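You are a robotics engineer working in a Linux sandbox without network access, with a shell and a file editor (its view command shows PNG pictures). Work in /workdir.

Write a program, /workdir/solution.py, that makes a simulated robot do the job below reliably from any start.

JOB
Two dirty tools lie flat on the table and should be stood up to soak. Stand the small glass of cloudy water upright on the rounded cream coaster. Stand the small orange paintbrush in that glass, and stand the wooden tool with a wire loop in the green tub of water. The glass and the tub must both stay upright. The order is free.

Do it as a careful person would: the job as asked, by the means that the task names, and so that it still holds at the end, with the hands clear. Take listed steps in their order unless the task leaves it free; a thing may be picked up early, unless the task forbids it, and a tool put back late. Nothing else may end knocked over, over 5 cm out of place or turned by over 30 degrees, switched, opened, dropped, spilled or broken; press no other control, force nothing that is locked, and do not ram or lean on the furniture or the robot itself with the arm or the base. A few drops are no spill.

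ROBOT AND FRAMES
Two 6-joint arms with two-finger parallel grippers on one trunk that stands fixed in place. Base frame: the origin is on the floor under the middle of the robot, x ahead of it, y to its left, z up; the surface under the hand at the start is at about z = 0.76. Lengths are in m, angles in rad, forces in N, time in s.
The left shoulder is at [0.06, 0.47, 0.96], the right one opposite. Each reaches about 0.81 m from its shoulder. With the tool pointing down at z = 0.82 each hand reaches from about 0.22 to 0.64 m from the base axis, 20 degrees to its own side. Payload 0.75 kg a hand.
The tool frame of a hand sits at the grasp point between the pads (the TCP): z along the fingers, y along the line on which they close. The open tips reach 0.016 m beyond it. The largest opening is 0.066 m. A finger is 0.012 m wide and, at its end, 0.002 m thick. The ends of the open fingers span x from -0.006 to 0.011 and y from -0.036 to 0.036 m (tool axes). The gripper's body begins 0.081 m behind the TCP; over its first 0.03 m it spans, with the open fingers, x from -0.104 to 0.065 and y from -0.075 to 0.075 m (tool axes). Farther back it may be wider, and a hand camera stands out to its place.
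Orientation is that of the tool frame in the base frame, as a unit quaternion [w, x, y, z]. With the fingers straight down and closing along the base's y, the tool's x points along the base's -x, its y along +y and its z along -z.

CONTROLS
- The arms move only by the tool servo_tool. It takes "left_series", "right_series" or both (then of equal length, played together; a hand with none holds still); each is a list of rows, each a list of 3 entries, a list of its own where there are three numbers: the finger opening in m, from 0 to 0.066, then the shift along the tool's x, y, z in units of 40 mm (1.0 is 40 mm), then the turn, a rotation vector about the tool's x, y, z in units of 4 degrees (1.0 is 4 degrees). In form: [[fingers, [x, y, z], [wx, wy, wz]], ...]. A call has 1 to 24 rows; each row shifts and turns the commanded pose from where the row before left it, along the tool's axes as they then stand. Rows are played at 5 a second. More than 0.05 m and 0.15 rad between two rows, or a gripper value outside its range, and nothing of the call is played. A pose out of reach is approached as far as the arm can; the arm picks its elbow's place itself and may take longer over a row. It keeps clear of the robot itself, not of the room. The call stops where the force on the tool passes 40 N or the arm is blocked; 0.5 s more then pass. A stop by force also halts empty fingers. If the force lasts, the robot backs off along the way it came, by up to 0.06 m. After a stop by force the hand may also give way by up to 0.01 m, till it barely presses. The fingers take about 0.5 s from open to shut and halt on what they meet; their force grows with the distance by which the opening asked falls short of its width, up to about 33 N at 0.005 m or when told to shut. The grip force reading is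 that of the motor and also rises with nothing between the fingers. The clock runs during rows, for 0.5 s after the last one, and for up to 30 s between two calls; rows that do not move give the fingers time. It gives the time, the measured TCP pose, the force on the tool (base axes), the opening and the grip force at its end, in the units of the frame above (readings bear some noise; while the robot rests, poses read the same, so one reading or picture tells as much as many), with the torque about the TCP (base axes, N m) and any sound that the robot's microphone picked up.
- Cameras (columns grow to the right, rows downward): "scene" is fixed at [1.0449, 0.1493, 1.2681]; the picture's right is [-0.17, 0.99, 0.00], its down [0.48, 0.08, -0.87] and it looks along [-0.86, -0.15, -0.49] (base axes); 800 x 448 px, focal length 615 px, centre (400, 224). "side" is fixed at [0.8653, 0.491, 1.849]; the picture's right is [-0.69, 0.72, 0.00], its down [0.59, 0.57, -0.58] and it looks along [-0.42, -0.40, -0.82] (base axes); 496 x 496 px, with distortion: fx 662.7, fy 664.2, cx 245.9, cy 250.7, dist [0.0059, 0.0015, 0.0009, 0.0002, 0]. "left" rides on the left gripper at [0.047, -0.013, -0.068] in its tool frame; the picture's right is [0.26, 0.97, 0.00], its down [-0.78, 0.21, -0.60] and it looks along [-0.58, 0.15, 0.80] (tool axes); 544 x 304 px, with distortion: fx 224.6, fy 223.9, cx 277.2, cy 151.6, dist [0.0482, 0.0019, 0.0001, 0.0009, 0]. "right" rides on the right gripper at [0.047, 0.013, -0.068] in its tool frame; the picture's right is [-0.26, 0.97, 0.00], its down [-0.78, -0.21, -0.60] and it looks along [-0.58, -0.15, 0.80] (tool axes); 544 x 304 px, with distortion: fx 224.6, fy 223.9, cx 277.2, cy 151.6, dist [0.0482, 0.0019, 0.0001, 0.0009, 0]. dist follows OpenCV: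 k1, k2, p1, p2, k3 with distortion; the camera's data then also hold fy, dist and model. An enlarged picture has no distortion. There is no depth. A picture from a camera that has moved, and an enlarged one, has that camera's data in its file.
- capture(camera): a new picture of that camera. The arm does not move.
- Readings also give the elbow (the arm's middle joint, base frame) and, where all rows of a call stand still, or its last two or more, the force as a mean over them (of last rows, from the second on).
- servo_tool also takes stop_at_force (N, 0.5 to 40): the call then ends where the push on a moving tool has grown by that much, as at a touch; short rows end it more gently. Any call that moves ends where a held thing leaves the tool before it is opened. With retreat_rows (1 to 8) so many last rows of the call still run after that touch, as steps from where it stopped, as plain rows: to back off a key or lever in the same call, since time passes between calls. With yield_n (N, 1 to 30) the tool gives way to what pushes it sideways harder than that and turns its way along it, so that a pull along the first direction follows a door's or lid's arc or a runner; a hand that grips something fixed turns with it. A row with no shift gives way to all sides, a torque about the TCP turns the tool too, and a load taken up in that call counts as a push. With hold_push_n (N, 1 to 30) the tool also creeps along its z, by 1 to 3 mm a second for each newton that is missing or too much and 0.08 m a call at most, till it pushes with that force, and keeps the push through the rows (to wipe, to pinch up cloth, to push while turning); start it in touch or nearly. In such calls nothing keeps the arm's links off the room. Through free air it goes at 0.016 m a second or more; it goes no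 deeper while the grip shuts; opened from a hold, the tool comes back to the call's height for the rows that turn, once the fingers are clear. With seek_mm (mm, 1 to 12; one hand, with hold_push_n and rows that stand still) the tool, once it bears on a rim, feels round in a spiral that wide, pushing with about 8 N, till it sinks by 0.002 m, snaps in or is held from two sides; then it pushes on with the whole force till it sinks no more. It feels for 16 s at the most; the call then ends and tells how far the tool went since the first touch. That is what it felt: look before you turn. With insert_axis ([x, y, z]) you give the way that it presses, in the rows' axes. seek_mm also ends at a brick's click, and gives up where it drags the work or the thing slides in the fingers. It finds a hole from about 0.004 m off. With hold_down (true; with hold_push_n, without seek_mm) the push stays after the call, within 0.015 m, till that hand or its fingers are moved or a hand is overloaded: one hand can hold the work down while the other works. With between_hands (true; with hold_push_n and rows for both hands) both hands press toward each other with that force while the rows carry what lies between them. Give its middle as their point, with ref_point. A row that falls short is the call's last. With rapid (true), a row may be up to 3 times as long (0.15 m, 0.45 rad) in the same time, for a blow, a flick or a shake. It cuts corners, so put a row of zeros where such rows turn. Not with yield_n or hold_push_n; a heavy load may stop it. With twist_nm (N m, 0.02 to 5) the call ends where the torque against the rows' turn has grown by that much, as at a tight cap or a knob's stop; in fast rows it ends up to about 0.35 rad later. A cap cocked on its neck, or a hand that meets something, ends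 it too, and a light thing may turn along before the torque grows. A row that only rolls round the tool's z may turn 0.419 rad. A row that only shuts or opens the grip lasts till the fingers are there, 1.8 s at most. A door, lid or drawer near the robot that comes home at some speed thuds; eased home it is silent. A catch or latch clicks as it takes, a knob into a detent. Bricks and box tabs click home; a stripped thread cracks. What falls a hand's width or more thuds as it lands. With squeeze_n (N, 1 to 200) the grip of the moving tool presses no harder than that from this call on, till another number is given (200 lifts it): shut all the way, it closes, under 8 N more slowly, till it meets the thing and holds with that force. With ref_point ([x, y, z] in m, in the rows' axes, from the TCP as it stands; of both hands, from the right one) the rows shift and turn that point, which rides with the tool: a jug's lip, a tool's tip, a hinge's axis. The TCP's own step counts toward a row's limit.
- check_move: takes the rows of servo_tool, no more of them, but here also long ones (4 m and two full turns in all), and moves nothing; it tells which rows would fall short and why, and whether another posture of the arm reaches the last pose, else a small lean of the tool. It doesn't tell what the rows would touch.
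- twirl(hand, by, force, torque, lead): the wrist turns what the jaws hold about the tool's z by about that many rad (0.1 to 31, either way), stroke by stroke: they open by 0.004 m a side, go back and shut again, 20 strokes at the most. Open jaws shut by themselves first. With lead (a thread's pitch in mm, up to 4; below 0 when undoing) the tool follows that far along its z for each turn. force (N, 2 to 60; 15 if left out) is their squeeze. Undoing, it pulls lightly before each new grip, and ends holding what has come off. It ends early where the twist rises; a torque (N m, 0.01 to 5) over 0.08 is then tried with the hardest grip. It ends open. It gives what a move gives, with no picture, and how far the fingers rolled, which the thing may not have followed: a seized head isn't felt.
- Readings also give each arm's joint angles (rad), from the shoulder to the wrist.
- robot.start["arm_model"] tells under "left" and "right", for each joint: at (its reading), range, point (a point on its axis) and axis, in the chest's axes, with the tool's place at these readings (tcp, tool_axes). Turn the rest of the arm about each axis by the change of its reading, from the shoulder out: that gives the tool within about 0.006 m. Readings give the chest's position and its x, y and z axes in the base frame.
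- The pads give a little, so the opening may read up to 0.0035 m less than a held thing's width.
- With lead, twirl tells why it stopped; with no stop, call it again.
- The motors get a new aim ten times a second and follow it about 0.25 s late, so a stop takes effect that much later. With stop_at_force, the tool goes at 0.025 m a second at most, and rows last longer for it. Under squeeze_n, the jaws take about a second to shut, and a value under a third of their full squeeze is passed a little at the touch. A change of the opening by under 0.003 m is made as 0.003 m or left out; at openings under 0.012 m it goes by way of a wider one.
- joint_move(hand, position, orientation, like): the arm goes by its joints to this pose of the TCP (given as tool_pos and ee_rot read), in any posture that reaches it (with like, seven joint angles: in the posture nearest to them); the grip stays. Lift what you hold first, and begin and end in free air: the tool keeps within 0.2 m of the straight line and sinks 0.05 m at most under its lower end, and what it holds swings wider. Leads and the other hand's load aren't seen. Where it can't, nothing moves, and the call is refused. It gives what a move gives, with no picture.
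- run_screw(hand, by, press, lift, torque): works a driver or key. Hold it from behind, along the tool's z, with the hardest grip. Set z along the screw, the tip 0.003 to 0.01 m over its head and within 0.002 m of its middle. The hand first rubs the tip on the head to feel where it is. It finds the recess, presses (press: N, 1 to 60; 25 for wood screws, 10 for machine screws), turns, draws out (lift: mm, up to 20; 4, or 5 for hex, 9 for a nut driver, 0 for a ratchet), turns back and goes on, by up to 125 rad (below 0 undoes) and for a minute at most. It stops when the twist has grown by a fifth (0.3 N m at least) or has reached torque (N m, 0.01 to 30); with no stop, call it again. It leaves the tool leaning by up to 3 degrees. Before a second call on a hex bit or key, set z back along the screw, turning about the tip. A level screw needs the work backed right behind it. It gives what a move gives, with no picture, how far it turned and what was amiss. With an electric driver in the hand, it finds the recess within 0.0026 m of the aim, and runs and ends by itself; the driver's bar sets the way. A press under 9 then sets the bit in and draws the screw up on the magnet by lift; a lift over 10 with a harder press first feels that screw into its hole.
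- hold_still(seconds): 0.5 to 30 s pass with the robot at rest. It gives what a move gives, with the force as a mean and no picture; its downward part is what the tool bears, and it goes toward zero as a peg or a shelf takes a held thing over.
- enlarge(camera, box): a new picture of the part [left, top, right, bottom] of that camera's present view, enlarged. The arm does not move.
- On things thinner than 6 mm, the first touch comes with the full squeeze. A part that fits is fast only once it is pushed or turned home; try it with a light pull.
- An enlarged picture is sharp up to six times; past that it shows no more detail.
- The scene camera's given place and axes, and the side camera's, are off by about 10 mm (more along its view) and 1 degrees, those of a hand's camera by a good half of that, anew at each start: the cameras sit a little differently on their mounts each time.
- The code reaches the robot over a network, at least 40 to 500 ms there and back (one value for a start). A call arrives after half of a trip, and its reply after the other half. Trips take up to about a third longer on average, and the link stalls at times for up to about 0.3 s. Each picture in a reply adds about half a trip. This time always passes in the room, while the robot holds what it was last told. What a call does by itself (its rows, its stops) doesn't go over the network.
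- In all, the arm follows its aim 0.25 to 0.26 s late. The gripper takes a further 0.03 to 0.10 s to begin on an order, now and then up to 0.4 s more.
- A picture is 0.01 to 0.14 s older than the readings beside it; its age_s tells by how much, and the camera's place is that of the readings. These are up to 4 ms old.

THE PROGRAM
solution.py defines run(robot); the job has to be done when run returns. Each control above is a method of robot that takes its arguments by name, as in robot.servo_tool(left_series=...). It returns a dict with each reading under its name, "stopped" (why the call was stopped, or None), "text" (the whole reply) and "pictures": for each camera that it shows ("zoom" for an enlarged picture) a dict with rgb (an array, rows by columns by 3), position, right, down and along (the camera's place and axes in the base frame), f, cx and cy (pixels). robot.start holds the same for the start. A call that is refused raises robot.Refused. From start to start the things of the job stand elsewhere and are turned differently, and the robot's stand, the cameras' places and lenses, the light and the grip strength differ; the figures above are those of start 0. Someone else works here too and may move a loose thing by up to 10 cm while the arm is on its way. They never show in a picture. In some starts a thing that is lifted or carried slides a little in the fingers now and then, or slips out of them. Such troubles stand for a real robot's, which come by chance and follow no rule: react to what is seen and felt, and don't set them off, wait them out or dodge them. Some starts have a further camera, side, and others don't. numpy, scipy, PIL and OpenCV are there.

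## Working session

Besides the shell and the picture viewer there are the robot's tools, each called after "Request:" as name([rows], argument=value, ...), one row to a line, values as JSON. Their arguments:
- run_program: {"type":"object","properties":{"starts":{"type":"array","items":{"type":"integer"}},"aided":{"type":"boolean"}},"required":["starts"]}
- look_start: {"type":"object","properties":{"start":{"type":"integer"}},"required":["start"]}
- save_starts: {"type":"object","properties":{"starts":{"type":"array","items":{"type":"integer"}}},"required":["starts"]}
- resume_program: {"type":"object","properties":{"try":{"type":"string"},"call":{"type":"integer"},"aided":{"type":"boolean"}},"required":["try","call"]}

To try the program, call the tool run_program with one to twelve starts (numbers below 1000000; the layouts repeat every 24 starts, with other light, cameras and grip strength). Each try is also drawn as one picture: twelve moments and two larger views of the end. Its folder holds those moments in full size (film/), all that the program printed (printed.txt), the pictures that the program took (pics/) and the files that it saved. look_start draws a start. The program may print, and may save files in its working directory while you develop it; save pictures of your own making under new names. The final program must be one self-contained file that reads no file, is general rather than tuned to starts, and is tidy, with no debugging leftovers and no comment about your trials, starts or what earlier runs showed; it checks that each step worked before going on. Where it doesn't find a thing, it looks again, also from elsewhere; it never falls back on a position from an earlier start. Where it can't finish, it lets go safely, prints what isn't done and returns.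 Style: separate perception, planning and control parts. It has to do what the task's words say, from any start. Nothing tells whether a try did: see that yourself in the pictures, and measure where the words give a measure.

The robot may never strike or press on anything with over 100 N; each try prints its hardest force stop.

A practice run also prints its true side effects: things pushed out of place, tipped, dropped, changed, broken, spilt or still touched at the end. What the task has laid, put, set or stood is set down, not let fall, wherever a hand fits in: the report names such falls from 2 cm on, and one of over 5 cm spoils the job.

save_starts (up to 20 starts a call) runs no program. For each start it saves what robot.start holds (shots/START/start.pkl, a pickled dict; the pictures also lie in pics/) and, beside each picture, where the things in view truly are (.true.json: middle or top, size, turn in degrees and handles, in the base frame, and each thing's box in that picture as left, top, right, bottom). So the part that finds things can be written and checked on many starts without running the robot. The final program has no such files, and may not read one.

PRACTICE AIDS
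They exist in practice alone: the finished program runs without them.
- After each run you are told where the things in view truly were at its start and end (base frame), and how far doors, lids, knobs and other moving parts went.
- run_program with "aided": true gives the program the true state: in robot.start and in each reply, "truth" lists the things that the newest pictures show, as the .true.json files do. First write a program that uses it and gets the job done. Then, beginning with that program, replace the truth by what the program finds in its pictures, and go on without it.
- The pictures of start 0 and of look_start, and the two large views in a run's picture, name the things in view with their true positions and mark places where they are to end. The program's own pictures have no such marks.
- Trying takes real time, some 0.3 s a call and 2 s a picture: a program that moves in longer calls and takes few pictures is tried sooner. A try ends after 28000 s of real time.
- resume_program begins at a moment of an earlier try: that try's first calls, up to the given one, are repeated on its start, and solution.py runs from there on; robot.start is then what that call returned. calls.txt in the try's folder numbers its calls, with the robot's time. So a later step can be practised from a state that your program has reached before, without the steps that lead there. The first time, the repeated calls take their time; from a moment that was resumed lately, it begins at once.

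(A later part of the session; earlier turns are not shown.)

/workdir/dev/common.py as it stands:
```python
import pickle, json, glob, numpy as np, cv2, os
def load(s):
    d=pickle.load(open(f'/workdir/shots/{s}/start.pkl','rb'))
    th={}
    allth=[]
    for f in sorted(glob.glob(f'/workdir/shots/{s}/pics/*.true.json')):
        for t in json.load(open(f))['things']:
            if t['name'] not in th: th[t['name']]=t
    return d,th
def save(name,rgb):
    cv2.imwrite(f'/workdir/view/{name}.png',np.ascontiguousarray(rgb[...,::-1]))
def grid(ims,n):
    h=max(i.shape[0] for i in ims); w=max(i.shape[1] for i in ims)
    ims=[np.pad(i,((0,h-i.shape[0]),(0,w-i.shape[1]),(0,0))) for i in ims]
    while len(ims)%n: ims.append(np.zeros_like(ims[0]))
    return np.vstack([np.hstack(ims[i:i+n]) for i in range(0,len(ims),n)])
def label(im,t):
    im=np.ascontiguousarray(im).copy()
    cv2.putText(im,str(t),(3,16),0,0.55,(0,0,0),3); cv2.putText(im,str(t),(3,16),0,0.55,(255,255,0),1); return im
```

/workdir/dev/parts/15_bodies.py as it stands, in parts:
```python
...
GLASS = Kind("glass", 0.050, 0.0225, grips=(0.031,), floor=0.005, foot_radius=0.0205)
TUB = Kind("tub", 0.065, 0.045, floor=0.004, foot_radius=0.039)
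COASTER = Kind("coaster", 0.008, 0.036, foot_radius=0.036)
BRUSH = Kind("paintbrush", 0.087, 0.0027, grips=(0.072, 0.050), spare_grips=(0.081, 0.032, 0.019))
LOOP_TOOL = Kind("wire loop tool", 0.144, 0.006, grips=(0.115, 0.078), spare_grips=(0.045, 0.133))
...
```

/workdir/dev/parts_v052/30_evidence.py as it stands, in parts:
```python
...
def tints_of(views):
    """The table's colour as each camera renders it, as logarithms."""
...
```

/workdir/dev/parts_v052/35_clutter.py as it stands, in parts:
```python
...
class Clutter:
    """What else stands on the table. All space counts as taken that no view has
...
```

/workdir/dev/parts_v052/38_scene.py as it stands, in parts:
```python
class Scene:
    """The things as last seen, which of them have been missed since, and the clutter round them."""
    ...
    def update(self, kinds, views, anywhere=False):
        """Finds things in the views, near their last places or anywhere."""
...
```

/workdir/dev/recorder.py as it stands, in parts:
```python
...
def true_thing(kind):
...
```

View /workdir/runs/053_start246/film.png

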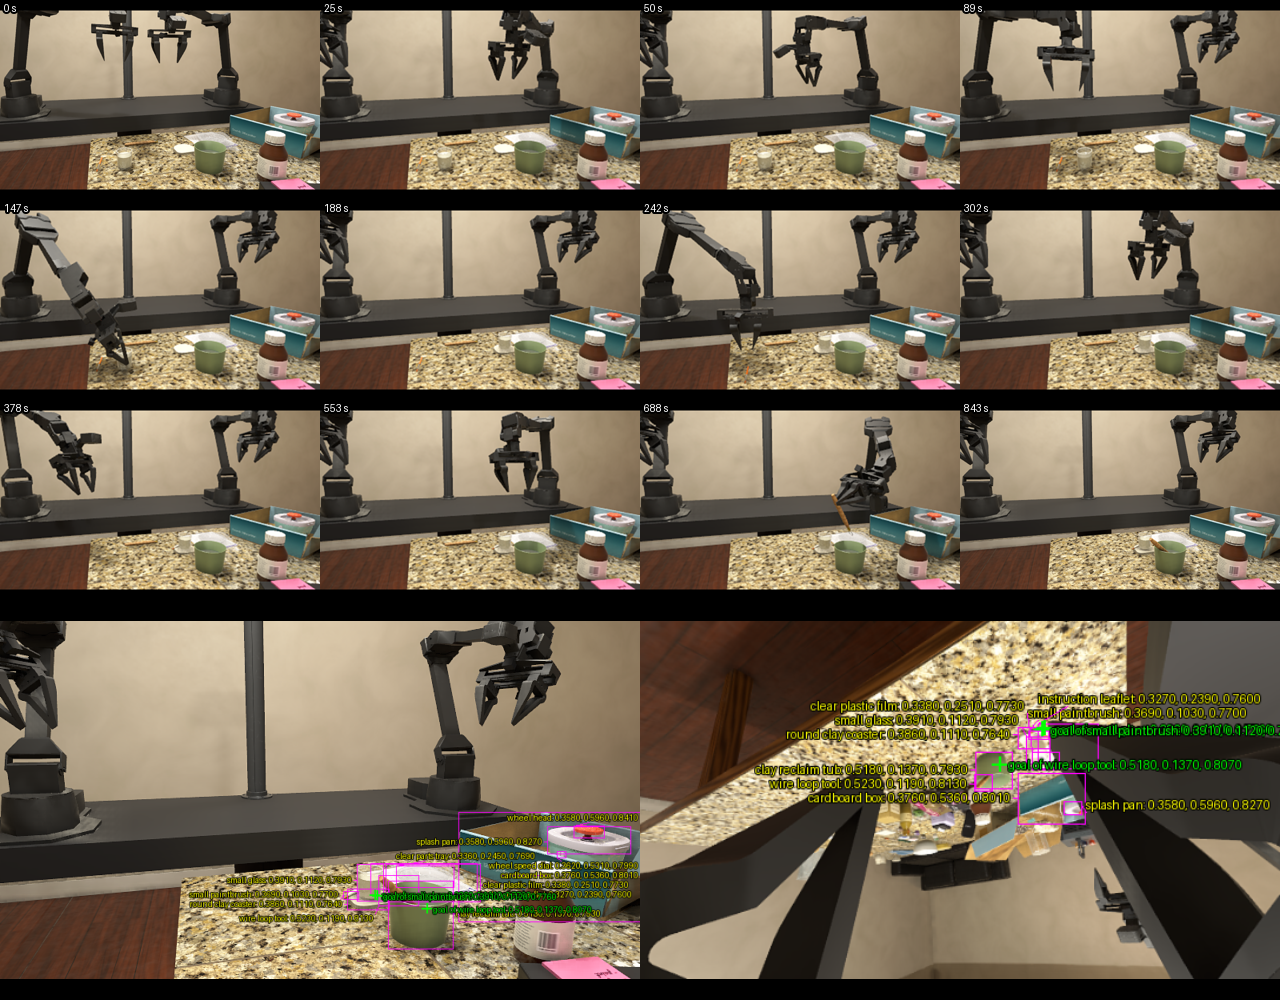

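```bash
cd /workdir/dev; cat > seed.py <<'P'
def _seeded(self, views):
    self.tints = tints_of(views)
    self.things, self.lost = {k: true_thing(k) for k in (COASTER, GLASS)}, set()
    self.update((COASTER, GLASS), views)
    self.update((TUB, LOOP_TOOL, BRUSH), views, anywhere=True)
    self.clutter = Clutter(views, self.things.values())
Scene.__init__ = _seeded
P
./build.sh recorder.py seed.py; cat parts/32_finding.py
```

```text
unused: ['_time']
# =============================================================================
# Perception: finding the things
# =============================================================================

EXPECTED_CERTAINTY = 0.6    # enough where a thing is expected to be; elsewhere it takes 1
CLEAR_CERTAINTY = 1.25      # a held thing that shows less clearly gets a second look
LYING_TOOL_CONTRAST = 0.42
WITNESS_CONTRAST = 0.3


@dataclass(frozen=True)
class Cue:
    """A material shows at some points of a thing and ends before others. The points are
    in millimetres along the thing's axis, to its side and toward the camera."""
    material: str
    weight: float
    inside: np.ndarray
    outside: np.ndarray
    least: float = 0.0      # the contrast, if any, without which a fit doesn't count


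@dataclass(frozen=True)
class Looks:
    heart: float            # where along the axis the first cue's material is centred
    covers: tuple           # things that may hide this one or pass for it
    cues: list


def arcs(radii, heights, first=0, last=345):
    """Points round the axis; the angle 0 faces the camera."""
    radius, height, angle = lattice(radii, heights, np.radians(np.arange(first, last + 1, 15))).T
    return np.c_[height, radius * np.sin(angle), radius * np.cos(angle)]


def stripes(alongs, sides=(0,)):
    return lattice(alongs, sides, [0])


LOOKS = {
    TUB: Looks(0.050, (LOOP_TOOL,), [
        Cue("green", 0.6, arcs([43], [60]), arcs([48], [67], 90, 270), 0.5),
        Cue("green", 0.4, arcs([38.5], [6, 30], -90, 90), stripes([10, 25, 40, 55], [-49, 49]))]),
    COASTER: Looks(0.008, (GLASS, TUB), [
        Cue("cream", 0.6, arcs([24, 30, 32.5], [8]), arcs([42, 46], [8]), 0.47),
        Cue("pale", 0.4, arcs([32, 34.5], [8]), arcs([42, 48], [8]), 0.3)]),
    GLASS: Looks(0.028, (BRUSH,), [
        Cue("smooth", 0.35, arcs([19.5], [11, 20, 29], -45, 45), stripes(range(8, 33, 6), [-21, 21]), 0.3),
        Cue("smooth", 0.15, arcs([15], [35], 90, 270), arcs([21.5], [35], 90, 270)),
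        Cue("gleam", 0.5, arcs([21.4], [49.7]), arcs([18, 25], [49.7]), 0.16)]),
    LOOP_TOOL: Looks(0.088, (BRUSH,), [
        Cue("wood", 0.7, stripes(range(48, 133, 12), [-3.5, 0, 3.5]), stripes(range(48, 133, 12), [-8, 8]), 0.45),
        Cue("wood", 0.15, stripes([35, 38, 139, 142]), stripes([26, 29, 146, 149])),
        Cue("brass", 0.2, stripes([23, 26, 29]), stripes([23, 26, 29], [-8, 8]))]),
    BRUSH: Looks(0.064, (LOOP_TOOL,), [
        Cue("orange", 0.45, stripes(range(48, 81, 8), [-1.2, 1.2]), stripes(range(48, 81, 8), [-5, 5]), 0.38),
        Cue("orange", 0.2, stripes([43, 45, 83, 85]), stripes([36, 39, 89, 92])),
        Cue("orange", 0.2, stripes([4, 7, 10]), stripes([4, 7, 10], [-5, 5])),
        Cue("pale", 0.15, stripes(range(16, 39, 4)), stripes(range(16, 39, 8), [-5, 5]))]),
}


class Finder:
    """Fits one kind of thing to the masked parts of some views."""

    def __init__(self, kind, views, masks):
        self.kind, self.looks, self.views, self.masks = kind, LOOKS[kind], views, masks
        self.maps = [{cue.material: view.materials[cue.material] * mask for cue in self.looks.cues}
                     for view, mask in zip(views, masks)]
        self.random = np.random.default_rng(0)

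    def _contrasts(self, bases, axes):
        """The contrast of each cue and how much of it is in sight, by view, cue and pose."""
        contrasts, sights = np.zeros((2, len(self.views), len(self.looks.cues), len(bases)))
        for number, (view, maps, mask) in enumerate(zip(self.views, self.maps, self.masks)):
            sides = unit(np.cross(axes, view.pose[:3, 3] - bases) + 1e-9)
            frames = np.stack([axes, sides, np.cross(sides, axes)], 1) / 1000
            for index, cue in enumerate(self.looks.cues):
                inside = view.pixels(bases[:, None] + cue.inside @ frames)
                outside = view.pixels(bases[:, None] + cue.outside @ frames)
                likeness = maps[cue.material]
                contrasts[number, index] = (sample(likeness, inside).mean(1) - sample(likeness, outside).mean(1)) / 255
                if len(bases) == 1:
                    sights[number, index] = sample(mask & view.clear, inside).mean(1)
        return contrasts, sights

    def scores(self, bases, axes):
        """How well poses fit; a perfect fit counts about 1 in every view."""
        return [cue.weight for cue in self.looks.cues] @ self._contrasts(bases, axes)[0].sum(0)

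    def score(self, thing):
        return self.scores(thing.base[None], thing.axis[None])[0]

    def certainty(self, thing):
        """At least 1 where the cues show well enough; the less of them is in sight, the more is asked.
        A lying tool is judged as a whole, one that stands in water by its handle."""
        contrasts, sights = np.sum(self._contrasts(thing.base[None], thing.axis[None]), (1, 3))
        shares = contrasts / (sights + 0.4)
        if not thing.is_standing:
            return [cue.weight for cue in self.looks.cues] @ shares / LYING_TOOL_CONTRAST
        return min(share / cue.least for share, cue in zip(shares, self.looks.cues) if cue.least)

    def witnesses(self, thing):
        """How many views show the first cue."""
        return np.sum(self._contrasts(thing.base[None], thing.axis[None])[0][:, 0] > WITNESS_CONTRAST)

    def most_likely(self, fits, last):
        """The best of the fits that are to be believed, or None. It takes less to believe that a thing
        is still as it was. A single view doesn't tell how far off a tool is, unless it lies where it lay."""
        believed = []
        for fit in fits:
            unmoved = fit.is_like(last)
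            placed = self.kind not in TOOLS or unmoved and not fit.is_raised_tool or self.witnesses(fit) > 1
            if placed and self.certainty(fit) > (EXPECTED_CERTAINTY if unmoved else 1):
                believed.append(fit)
        return max(believed, key=lambda fit: self.score(fit) + 0.15 * fit.is_like(last), default=None)

    def best_of(self, bases, axes):
        best = np.argmax(self.scores(bases, axes))
        return Thing(self.kind, bases[best], axes[best])

    def refined(self, thing, shifts, turns, side=None, pivot=None):
        """The best pose near that of `thing`. It may be off by about `shifts` along its axis, along
        `side` (level, unless given) and across both, and swung by about `turns` toward the last two."""
        across = unit(np.cross(thing.axis, np.cross(UP, thing.axis) if side is None else side))
        frame = np.array([thing.axis, np.cross(across, thing.axis), across])
        pivot = self.looks.heart if pivot is None else pivot

        def poses(amounts):
            axes = unit(thing.axis + (amounts[:, 3:] * turns) @ frame[1:])
            return thing.at(pivot) + (amounts[:, :3] * shifts) @ frame - pivot * axes, axes

        middle, spread = np.zeros(5), np.full(5, 1.3)
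        for count in (900, 400, 300, 200, 200, 200, 200):
            amounts = middle + spread * self.random.normal(size=(count, 5))
            amounts[0] = middle
            merits = self.scores(*poses(amounts)) - 0.004 * (amounts ** 2).sum(1)
            elite = amounts[np.argsort(-merits)[:10]]
            middle, spread = elite.mean(0), 0.4 * spread + 0.8 * elite.std(0)
        bases, axes = poses(middle[None])
        return Thing(self.kind, bases[0], axes[0])

    def likely_hearts(self, low, high, levels, count):
        """The places at some levels, between two corners, where the thing's main material shows most."""
        sheet = Sheet.level(low, high, 0, 0.002)
        cells, name = sheet.grid(), self.looks.cues[0].material
        size, blobs = 0.6 * self.kind.radius / sheet.step, []
        for level in levels:
            seen = sum(sample(maps[name], view.pixels(cells + level * UP)).astype(np.float32)
                       for view, maps in zip(self.views, self.maps))
            blobs.append(blur(seen, size) - blur(seen, 3 * size))
        blobs = np.array(blobs)
        layers, rows, cols = np.nonzero((blobs > 0) & (blobs == ndimage.maximum_filter(blobs, (7, 15, 15))))
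        hearts = cells[rows, cols] + np.outer(np.take(levels, layers), UP)
        return hearts[np.argsort(-blobs[layers, rows, cols])[:count]]

    def upright(self, heart, level):
        """The best fit of a vessel near `heart` that stands at the height `level`."""
        steps = np.linspace(-0.6, 0.6, 11) * self.kind.radius
        bases = lattice(heart[0] + steps, heart[1] + steps, [level])
        thing = self.best_of(bases, np.tile(UP, (len(bases), 1)))
        return self.refined(thing, (0, 0.003, 0.003), (0, 0), side=[1, 0, 0])

    def lying(self, heart):
        """The best fits of a tool that lies level, with its handle through `heart`."""
        return self._through(heart, heading(np.radians(np.arange(0, 180, 6))), (0.008, 0.002, 0), (0.06, 0))

    def askew(self, heart):
        """The best fits of a tool that points any way, with its handle through `heart`."""
        axes = leaning(*np.radians(lattice(np.arange(0, 360, 8), np.arange(6, 91, 7))).T)
        return self._through(heart, axes, (0.008, 0.002, 0.002), (0.06, 0.06))

    def _through(self, heart, axes, shifts, turns):
        """Finds a tool's line among some axes through `heart`, and the best fit on it each way round."""

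        def best_slid(heart, axes, slides):
            bases = heart + np.multiply.outer(slides - self.looks.heart, axes)
            return self.refined(self.best_of(bases.reshape(-1, 3), np.tile(axes, (len(slides), 1))), shifts, turns)

        line = best_slid(heart, axes, (self.kind.length - self.looks.heart) * np.linspace(-1, 1, 9))
        slides = self.kind.length * np.linspace(-1, 1, 81)
        return [best_slid(line.at(self.looks.heart), sign * line.axis[None], slides) for sign in (1, -1)]

    def standing_in(self, vessel):
        """The best fit of a tool that leans on the rim of a vessel."""
        azimuths, leans = np.radians(lattice(np.arange(0, 360, 6), np.arange(6, 61, 6))).T
        axes = leaning(azimuths, leans)
        depth, radius = vessel.kind.length - vessel.kind.floor, vessel.kind.radius
        outward = radius - WALL - self.kind.radius / np.cos(leans)
        on_rim = vessel.at(vessel.kind.length) + heading(azimuths) * outward[:, None]
        inside = np.minimum(depth / np.cos(leans), 1.7 * radius / np.sin(leans))
        return self.refined(self.best_of(on_rim - inside[:, None] * axes, axes), (0.005, 0.003, 0.003), (0.1, 0.1))


def find(kind, views, things, anywhere=False):
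    """Where the views show a kind of thing, or None. `things` are as last seen. Unless told
    to look anywhere, it looks only near the thing's last place and on or in the others."""
    covers = [padded(things[cover].surface(), 0.001) for cover in LOOKS[kind].covers if cover in things]
    finder = Finder(kind, views, [view.clear & ~view.mask_of(covers) for view in views])
    return (find_tool if kind in TOOLS else find_upright)(finder, things, anywhere)


def find_upright(finder, things, anywhere):
    kind, height, last = finder.kind, finder.looks.heart, things.get(finder.kind)
    corners = (AREA_LOW, AREA_HIGH) if anywhere else last.base + [[-0.04], [0.04]]
    hearts = finder.likely_hearts(*corners, [TABLE_Z + height], 8 if anywhere else 2)
    fits = [finder.upright(heart, TABLE_Z) for heart in hearts]
    if last:
        fits.append(finder.upright(last.base, TABLE_Z))
    if kind is GLASS and COASTER in things:
        fits.append(finder.upright(things[COASTER].base, TABLE_Z + COASTER.length))
    return finder.most_likely(fits, last)


def find_tool(finder, things, anywhere):
    """A tool lies on the table or stands in a vessel. Failing that, it has fallen onto something."""
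    last = things.get(finder.kind)
    corners = (AREA_LOW, AREA_HIGH) if anywhere else last.at(finder.looks.heart) + [[-0.07], [0.07]]
    hearts = finder.likely_hearts(*corners, [TABLE_Z + finder.kind.radius], 8 if anywhere else 3)
    fits = [fit for heart in hearts for fit in finder.lying(heart)]
    fits += [finder.standing_in(things[vessel]) for vessel in (GLASS, TUB) if vessel in things]
    best = finder.most_likely(fits, last)
    # With only a few views of the whole table, too much would pass for a tool at some height.
    if best or not (len(finder.views) > 6 if anywhere else last.is_raised_tool):
        return best
    hearts = finder.likely_hearts(*corners, TABLE_Z + np.arange(0.008, 0.08, 0.004), 6 if anywhere else 2)
    fits = [fit for heart in hearts for fit in finder.askew(heart) if fit.is_raised_tool and abs(fit.axis[2]) < 0.35]
    return finder.most_likely(fits, last)


def find_in_hand(hold, pose, views, anywhere=False):
    """How a held thing sits in the hand at `pose`, or None. It may have slid or swung a little
    in the jaws; if told to look anywhere, a tool may have done so by any amount."""
    kind, thing, pinch = hold.kind, hold.carried(pose), carry(pose, FINGERTIP / 2 * UP)
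    finder = Finder(kind, views, [view.filled for view in views])
    shifts = (0.005, 0.002, 0.003) if kind is GLASS else (0.008, 0.0025, 0.003)
    turns = (0.015, 0.08) if kind is GLASS else (0.05, 0.15)
    for _ in range(2):
        thing = finder.refined(thing, shifts, turns, pose[:3, 1], (pinch - thing.base) @ thing.axis)
    if anywhere and kind in TOOLS:
        low, high = pinch + kind.length * np.array([[-0.6], [0.6]])
        hearts = finder.likely_hearts(low, high, np.arange(low[2], high[2], 0.004), 4)
        fits = [fit for heart in hearts for fit in finder.askew(heart)
                if fit.distance(pinch) < 0.012 and finder.witnesses(fit) > 1]
        thing = max([thing] + fits, key=lambda fit: finder.score(fit) + 0.3 * (fit is thing))
    seen = finder.certainty(thing) > (EXPECTED_CERTAINTY if anywhere else CLEAR_CERTAINTY)
    return thing.carried(np.linalg.inv(pose)) if seen else None
```

Request:
resume_program(try="052_start246", call=239, aided=true)

```text
start 246: the program ran to its end; ended at 487 s after 175 calls; force stops 0; side effects: none; picture: runs/054_start246/film.png
truly, at the start (base frame, m): small glass middle [0.452, -0.099, 0.785], turned -57.0 degrees; round clay coaster middle [0.386, 0.111, 0.764], turned -177.0 degrees; small paintbrush middle [0.423, -0.17, 0.762], turned -10.0 degrees; wire loop tool middle [0.303, -0.01, 0.766], turned 90.0 degrees; clay reclaim tub middle [0.518, 0.137, 0.793], turned -39.0 degrees; clear plastic film middle [0.338, 0.251, 0.773], its own corners [[0.254, 0.321, 0.76], [0.241, 0.201, 0.76], [0.422, 0.181, 0.76], [0.436, 0.298, 0.76]], 99% lying open; clear parts tray middle [0.336, 0.245, 0.769], turned -90.0 degrees; instruction leaflet middle [0.327, 0.239,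 0.76], its own corners [[0.238, 0.297, 0.76], [0.258, 0.159, 0.76], [0.416, 0.182, 0.76], [0.396, 0.32, 0.76]], 100% lying open; lid middle [0.622, 0.259, 0.88], turned -96.0 degrees
truly, at the end (base frame, m): small glass middle [0.391, 0.112, 0.793], turned -87.0 degrees; round clay coaster middle [0.386, 0.111, 0.764], turned -177.0 degrees; small paintbrush middle [0.369, 0.103, 0.77], turned -59.0 degrees; wire loop tool middle [0.523, 0.117, 0.814], turned 105.0 degrees; clay reclaim tub middle [0.518, 0.137, 0.793], turned -39.0 degrees; wheel speed dial middle [0.362, 0.531, 0.799], turned to 0.0 degrees (shut 0.0, open 180.0); wheel head middle [0.358, 0.596, 0.841], turned -90.0 degrees; used paper towel middle [0.294, 0.447, 0.765], its own corners [[0.246, 0.478, 0.763], [0.291, 0.39, 0.765], [0.342, 0.416, 0.763], [0.297, 0.504, 0.764]], 100% lying open; used paper towel middle [0.284, 0.471, 0.77], its own corners [[0.239, 0.533, 0.769], [0.302, 0.395, 0.768], [0.329, 0.409, 0.771], [0.266, 0.547, 0.771]], 90% lying open; cardboard box middle [0.376, 0.536, 0.801], turned -71.0 degrees; clear plastic film middle [0.338, 0.251, 0.773], its own corners [[0.254, 0.321, 0.76], [0.241, 0.201, 0.76], [0.422, 0.181, 0.76], [0.436, 0.298, 0.76]], 99% lying open; splash pan middle [0.358, 0.596, 0.827], turned -79.0 degrees; vase shaping guide middle [0.316, 0.517, 0.767], turned -90.0 degrees; clear parts tray middle [0.336, 0.245, 0.769], turned -90.0 degrees; bowl shaping guide middle [0.331, 0.532, 0.767], turned -90.0 degrees; instruction leaflet middle [0.327, 0.239, 0.76], its own corners [[0.238, 0.297, 0.76], [0.258, 0.159, 0.76], [0.416, 0.182, 0.76], [0.396, 0.32, 0.76]], 100% lying open
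truly, parts that move: wheel speed dial turns from 0 (shut) to 180 (open) degrees: 0 at the start, 0 to 0 on the way, 0 at the end; wheel spindle turns from 0 (shut) to 360 (open) degrees: -0 at the start, -0 to -0 on the way, -0 at the end
Not done: the paintbrush was not seen standing on or in the glass.
```

```bash
cd /workdir/runs/054_start246; cut -c1-170 notes.txt; cd /workdir/dev; cat lib.py; cat v3.py; cat v2.py
```

```text
[100 384s] fit {'scene': 1, 'side': 1, 'left': 7, 'right': 7}
[100 384s] L0 near coast nv 16 cert 1.06 shift [-2.  -0.8  0. ] err [-2.  -0.8  0. ] 0.00
[100 384s] L1 near glass nv 16 cert 1.11 shift [-3.1 -1.4  0. ] err [-3.1 -1.4  0. ] 0.00
[100 384s] L2 wide tub nv 16 cert 1.92 at [514.6 136.  792.5] err [-3.4 -1.   0. ] 0.00
[100 384s] L3 wide wire  nv 16 cert 2.14 at [301.5 -12.3 766. ] err [-1.5 -2.3  0. ] 1.09
[100 384s] L4 wide paint nv 16 cert 1.56 at [365.8 102.  771.2] err [-3.2 -1.   1.2] 0.12
[100 384s] MOVE wire  left  cost 1.15 (0.301 -0.054 0.777 89 -8) grip 0.114
[107 423s] L5 near wire  nv 4 cert 2.13 shift [-0.4  2.4  0. ] err [-1.9  0.1  0. ] 1.01
[113 428s] L6 near wire  nv 4 cert 2.02 shift [-0.1 -1.9  0. ] err [-2.  -1.8  0. ] 0.93
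[119 435s] touched [ 1.5  1.4 -1.8] fz 3.50
[120 438s] gripped w 9.20 fz 4.20
[126 441s] L7 hand wire  nv 4 cert 3.32 shift [-1.9  0.3 -1. ] 1.78 err [-2.8  0.2 -1.1] 2.13
[133 449s] L8 hand wire  nv 4 cert 3.61 shift [ 1.9  0.5 -1.5] 0.06 err [-3.5  0.5  0. ] 0.84
[133 449s] L9 near tub nv 4 cert 1.76 shift [0.6 0.6 0. ] err [-2.8 -0.4  0. ] 0.00
[134 451s] lower (0.528 0.089 0.865 104 -65) lean 35.00
[139 456s] L10 hand wire  nv 4 cert 3.53 shift [ 4.7 -0.9  0.4] 1.28 err [-1.9 -1.7  6.2] 1.62
[139 456s] L11 near tub nv 4 cert 1.69 shift [ 0.4 -0.5  0. ] err [-2.4 -0.9  0. ] 0.00
[139 456s] lowered True off [0.1 0.4 1.1] fz 6.80
[140 460s] MOVED wire loop tool [ -4.  12. -11.] since 139
[151 479s] L12 near tub nv 4 cert 1.75 shift [-0.6  0.4  0. ] err [-2.9 -0.5  0. ] 0.00
[155 479s] L13 near coast nv 4 cert 0.79 shift [0.3 0.1 0. ] err [-1.7 -0.7  0. ] 0.00
[159 479s] L14 near glass nv 4 cert 1.52 shift [-0.1  0.5  0. ] err [-3.2 -0.8  0. ] 0.00
[163 479s] L15 near wire  nv 4 cert 1.64 shift [ -3.7  11.8 -13.6] err [-1.6 -1.9  3.6] 1.36
[167 479s] L16 near wire  nv 4 cert 1.65 shift [-0.4 -0.3  0.4] err [-1.9 -2.2  4. ] 1.62
[171 479s] L17 near paint nv 4 cert 1.32 shift [0.2 1.  0.4] err [-3.   0.   1.6] 0.67
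[171 479s] end [('glass', 0), ('clay ', 0), ('paint', 180), ('oop t', 45), ('eclai', 0)]
import glob
exec(''.join(open(f).read()+'\n\n' for f in sorted(glob.glob('/workdir/dev/parts/*.py'))))
from common import *
def stance_pose(s): return rigid(stance_axes(s),s[:3])
def pose_of(P): 
    R=np.array([P['right'],P['down'],P['along']]).T
    return rigid(Rotation.from_matrix(R).as_matrix(),P['position'])
def undist(P):
    if 'dist' not in P: return P
    K=np.array([[P['f'],0,P['cx']-.5],[0,P['fy'],P['cy']-.5],[0,0,1]]); f=P['f']*1.03
    K2=np.array([[f,0,P['cx']-.5],[0,f,P['cy']-.5],[0,0,1]])
    return dict(P,rgb=cv2.undistort(P['rgb'],K,np.array(P['dist']),None,K2),f=f)
def tool_of(r,h):
    q=r[h+'_ee_rot']; return rigid(Rotation.from_quat(q[1:]+q[:1]).as_matrix(),r[h+'_tool_pos'])
def unpack(vs):
    out=[]
    for d in vs:
        R=d['told']; tiles=[dict(rgb=cv2.imdecode(png,1)[...,::-1 if png.ravel()[0]==255 else 1],f=l[0,0],cx=l[0,2]+.5,cy=l[1,2]+.5,right=R[:3,0],down=R[:3,1],along=R[:3,2],position=R[:3,3]) for png,l in d['pics']]
        v=View(d['camera'],tiles,d.get('depth',1),d['joints'],d.get('openings',dict(left=0.066,right=0.066))); v.pose=d['pose']; v.ntiles=len(tiles)
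        out.append(v)
    return out
def calib_of(D):
    st=D['start']; c=Calibration({s:Kinematics(st['arm_model'][s],st['chest position']) for s in SIDES},st['pictures']); c.values=D['values'].copy(); return c
def u8(x): return np.clip(x,0,255).astype(np.uint8)
def fit_to(im,w,h):
    k=min(w/im.shape[1],h/im.shape[0]); return cv2.resize(im,None,fx=k,fy=k,interpolation=cv2.INTER_AREA)
def latest(s,name='views.pkl'): return sorted(glob.glob(f'/workdir/runs/*_start{s}/{name}'))[-1]
def loadviews(s):
    D=pickle.load(open(latest(s),'rb')); return unpack(D['views']),D
def flat(v,sheet):
    c,d=v.flatten(sheet); return u8(c*(d>0)[...,None]),d
NAMES={'small glass':GLASS,'round clay coaster':COASTER,'small paintbrush':BRUSH,'wire loop tool':LOOP_TOOL,'clay reclaim tub':TUB}
def true_things(T):
    out={}
    for n,k in NAMES.items():
        t=T[n]; c=np.array(t['centre'])
        if k in TOOLS:
            ax=-heading(np.radians(t['yaw'])); c[2]=TABLE_Z+k.radius; out[k]=Thing(k,c-ax*k.length/2,ax)
        else: out[k]=Thing(k,np.r_[c[:2],t['foot_top_z'][0]],np.array([0,0,1.]))
    return out
def clutter_pic(c):
    H=((c.field<0).sum(0)*c.CELL); im=cv2.applyColorMap(np.clip(H/0.15*255,0,255).astype(np.uint8),cv2.COLORMAP_JET)[...,::-1].copy()
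    im[H==0]=60; im[c.room>0]=200
    return cv2.resize(im,None,fx=4,fy=4,interpolation=cv2.INTER_NEAREST)
def fake_clutter(th):
    c=Clutter.__new__(Clutter); c.sheet=Sheet.level(AREA_LOW,AREA_HIGH,TABLE_Z,c.CELL); cells=c.sheet.grid(); levels=np.arange(0,0.3,c.CELL)
    H=np.zeros(cells.shape[:2],np.float32)
    for n,t in th.items():
        if n in NAMES or not ('size' in t or 'corners' in t): continue
        if 'corners' in t: P=np.array(t['corners']); top=t['top_z']+0.02
        else:
            a=heading(np.radians(t.get('yaw',0))); b=np.cross(UP,a); P=np.array([t['centre']+i*a*t['size'][0]/2+j*b*t['size'][1]/2 for i,j in((1,1),(1,-1),(-1,-1),(-1,1))]); top=t['foot_top_z'][1]+0.02
        m=np.zeros(H.shape,np.uint8); cv2.fillConvexPoly(m,np.round(c.sheet.pixels(P)).astype(np.int32),1); H=np.maximum(H,m*(top-TABLE_Z))
    taken=levels[:,None,None]<H
    c.field=(ndimage.distance_transform_edt(~taken)-0.5)*c.CELL
    c.room=ndimage.distance_transform_edt(np.pad((H==0)&(cells[...,0]>0.25)&(cells[...,1]>-0.2),1))[1:-1,1:-1]*c.CELL
    return c
def fmt(s): return '(%.2f %.2f %.3f %4.0f %3.0f)'%(*s[:3],*np.degrees(s[3:]))

KN={k.name:k for k in KINDS}
def untup(t): return None if t is None else Thing(KN[t[0]],t[1],t[2])
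def loadrun(r):
    p=glob.glob(f'/workdir/runs/{r:03d}_*/data.pkl' if isinstance(r,int) else f'/workdir/runs/{r}/data.pkl')[0]; D=pickle.load(open(p,'rb')); D['calib']=calib_of(D); f=p.replace('data.pkl','values.npy'); D['calib'].values=np.load(f) if os.path.exists(f) else D['calib'].values; D['name']=p.split('/')[-2]; return D
def views_of(D,look):
    vs=unpack(look['views'])
    for v in vs: D['calib'].place(v)
    return vs
def bright(im,g=0.7): return u8(255*(np.clip(im,0,255)/255)**g)
def st_of(D,r,side):
    q=np.array(r[side+'_joint angles'])[Kinematics.REAL_JOINTS]; return D['calib'].tool_pose(side,q),q
def show_events(D,side,a,b):
    ev=[e for e in D['events'] if a<=e[0]<=b]; p1=st_of(D,ev[-1][3],side)[0][:3,3]
    for n,name,k,r in ev:
        p,q=st_of(D,r,side); print(n,len(k.get(side+'_series',[])),((p[:3,3]-p1)*1e3).round(1),np.round(r[side+'_ft_force']),round(r[side+'_gripper_width']*1e3,1))
    print(q.round(2))
RUNS=['008_start3','010_start0','010_start1','010_start2','010_start4']+['012_start%d'%i for i in(5,7,8,12,13,20)]
def true_thing(truth,kind):
    t=[truth.get(n) for n,k in NAMES.items() if k is kind][0]; c=np.array(t['centre'])
    if kind in TOOLS:
        el=np.radians(np.arange(0,90,0.25)); ext=np.ptp(t['foot_top_z']); w=t['size'][2]; tilt=np.radians(t['tilt'] if t['tilt']<=90 else 180-t['tilt'])
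        roll=np.arccos(np.clip(np.cos(tilt)/np.cos(el),0,1)); model=kind.length*np.sin(el)+(w*np.cos(roll)+t['size'][1]*np.sin(roll))*np.cos(el)
        up=np.sin(el[np.argmin(abs(model-ext)+1e3*(el>tilt+0.01))]); up=0 if up<0.03 else up
        ax=-heading(np.radians(t['yaw']))*np.sqrt(1-up*up)+up*UP
        if not up and c[2]<TABLE_Z+kind.radius+0.002: c[2]=TABLE_Z+kind.radius
        return Thing(kind,c-ax*kind.length/2,ax)
    return Thing(kind,np.r_[c[:2],t['foot_top_z'][0]],UP)
def crop(v,th,size=170,image=None,k=1.0):
    p=v.pixels(th.middle); L=v.local(th.middle); s=v.lens[0,0]/max(L[2],0.02); r=k*max(th.kind.length*0.62,th.kind.radius*1.9)*s; h=size/2
    M=np.array([[h/r,0,h-p[0]*h/r],[0,h/r,h-p[1]*h/r]])
    return label(cv2.warpAffine(u8(v.image if image is None else image),M,(size,size),flags=cv2.INTER_AREA),'%s %d'%(v.camera[:2],s))
def kind_of(l): return KN[l['kind'] if 'kind' in l else l['hold'][0]]
TABLE=Job.TABLE
def set_detail(v,points):
    if v.detail!=v.lens[0,0]: return
    L=v.local(points); p=v.pixels(points); ok=(L[:,2]>0.02)&(p>0).all(1)&(p<v.image.shape[1::-1]).all(1)
    v.detail=v.lens[0,0]/np.median(L[ok,2] if ok.any() else abs(L[:,2]))
def tints(D):
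    if 'tints' not in D: D['tints']=tints_of(views_of(D,D['looks'][0]))
    return D['tints']
def scene_of(lay):
    am,ch,cl,th=pickle.load(open(f'/workdir/dev/scenes/{lay}.pkl','rb'))
    c=Clutter.__new__(Clutter); c.__dict__.update(cl); c.sheet=Sheet.level(AREA_LOW,AREA_HIGH,TABLE_Z,c.CELL)
    return {h:Kinematics(am[h],ch) for h in SIDES},c,{k:Thing(k,*th[k.name]) for k in KINDS}
from replay import *
rig,B,views=start_scene('049_start282'); S=Scene(views); things=S.things; K,c,H=rig.kinematics,S.clutter,HOMES
things[GLASS]=Thing(GLASS,things[COASTER].at(0.008),UP)
ax=leaning(np.array(np.radians(45.)),np.array(0.73)); things[LOOP_TOOL]=Thing(LOOP_TOOL,things[TUB].base+[0.012,0.015,0.053]-ax*0.072,ax)
ax=-heading(np.array(np.radians(-98.))); things[BRUSH]=Thing(BRUSH,things[TUB].base+[-0.051,-0.048,0.0027]-ax*0.0435,ax)
for i in range(3):
    v,rel=Planner(K,c,things,dict(H)).transfer(BRUSH,[])
    print(v and (v.side,rel,v.cost,fmt(v.stances[1]),-v.hold.base@v.hold.axis))
    if not v or not rel: break
    P=Planner(K,c,things,{**H,v.side:v.stances[2]}); w=P.set_down(v.side,v.hold); things[BRUSH]=v.hold.carried(stance_pose(w.stances[1])); print(things[BRUSH].middle,P.route(v.side,w.stances[0],0.005,v.hold) is not None)
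import lib,sys,time
from lib import *
H=HOMES; rng=np.random.default_rng(int(sys.argv[1])); t0=time.time(); SC=[scene_of(l) for l in range(24)]
def holds(kind,grips):
    for h,d in holds_of(replace(kind,grips=grips)): yield Thing(kind,h.base,h.axis),d
def best(P,kind,grips):
    return min(P.pick(s,h).cost+d for h,d in holds(kind,grips) for s in SIDES)
SP={BRUSH:(0.030,0.014),LOOP_TOOL:(0.045,0.134)}
res=[]; base_open=lib.opening_for
while time.time()-t0<480:
    lay=rng.integers(24); K,c,th=SC[lay]; th=dict(th); kind=TOOLS[rng.integers(2)]
    th[GLASS]=Thing(GLASS,th[COASTER].at(0.008),UP); o=TOOLS[kind is BRUSH]
    if rng.random()<0.5:
        ax=leaning(np.array(rng.uniform(0,6.3)),np.array(0.45 if o is BRUSH else 0.65)); g=th[GOALS[o]]; th[o]=Thing(o,g.at(0.005)-0.6*g.kind.foot_radius*unit(ax*[1,1,0]),ax)
    goal=th[GOALS[kind]].base; u=rng.random(); m=u*goal+(1-u)*th[kind].middle+0.05*rng.normal(size=3); m[2]=TABLE_Z+kind.radius
    ax=heading(np.array(rng.uniform(0,6.3))); t=Thing(kind,m-ax*kind.length/2,ax); pts=t.at(np.linspace(0,kind.length,15))
    gap=min(min(x.distance(pts).min() for k,x in th.items() if k is not kind),c.distance(pts).min()+0.005)-kind.radius
    if gap<0 or c.to_edge_at(m[None])[0]<0.005: continue
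    if gap>0.035: res.append((kind is BRUSH,1,1,1,1)); continue
    th[kind]=t; P=Planner(K,c,th,dict(H)); lib.opening_for=base_open
    a=best(P,kind,kind.grips); b=cc=d=a
    if np.isinf(a):
        b=best(P,kind,SP[kind][:1]); cc=min(b,best(P,kind,SP[kind][1:])); d=cc
        if np.isinf(cc):
            lib.opening_for=lambda k:2*k.radius+0.012; d=best(P,kind,kind.grips+SP[kind])
        print(lay,kind.name[:5],m.round(3),'gap %.3f'%gap,*['%.1f'%x for x in (a,b,cc,d)],{k.name[:4]:round(float(x.distance(pts).min()),3) for k,x in th.items() if k is not kind and x.distance(pts).min()<0.035},'clutter %.3f'%c.distance(pts).min(),flush=True)
    res.append((kind is BRUSH,*np.isfinite([a,b,cc,d])))
res=np.array(res,float)
for b in (0,1): print('brush' if b else 'loop',(res[:,0]==b).sum(),res[res[:,0]==b,1:].mean(0).round(3))
```

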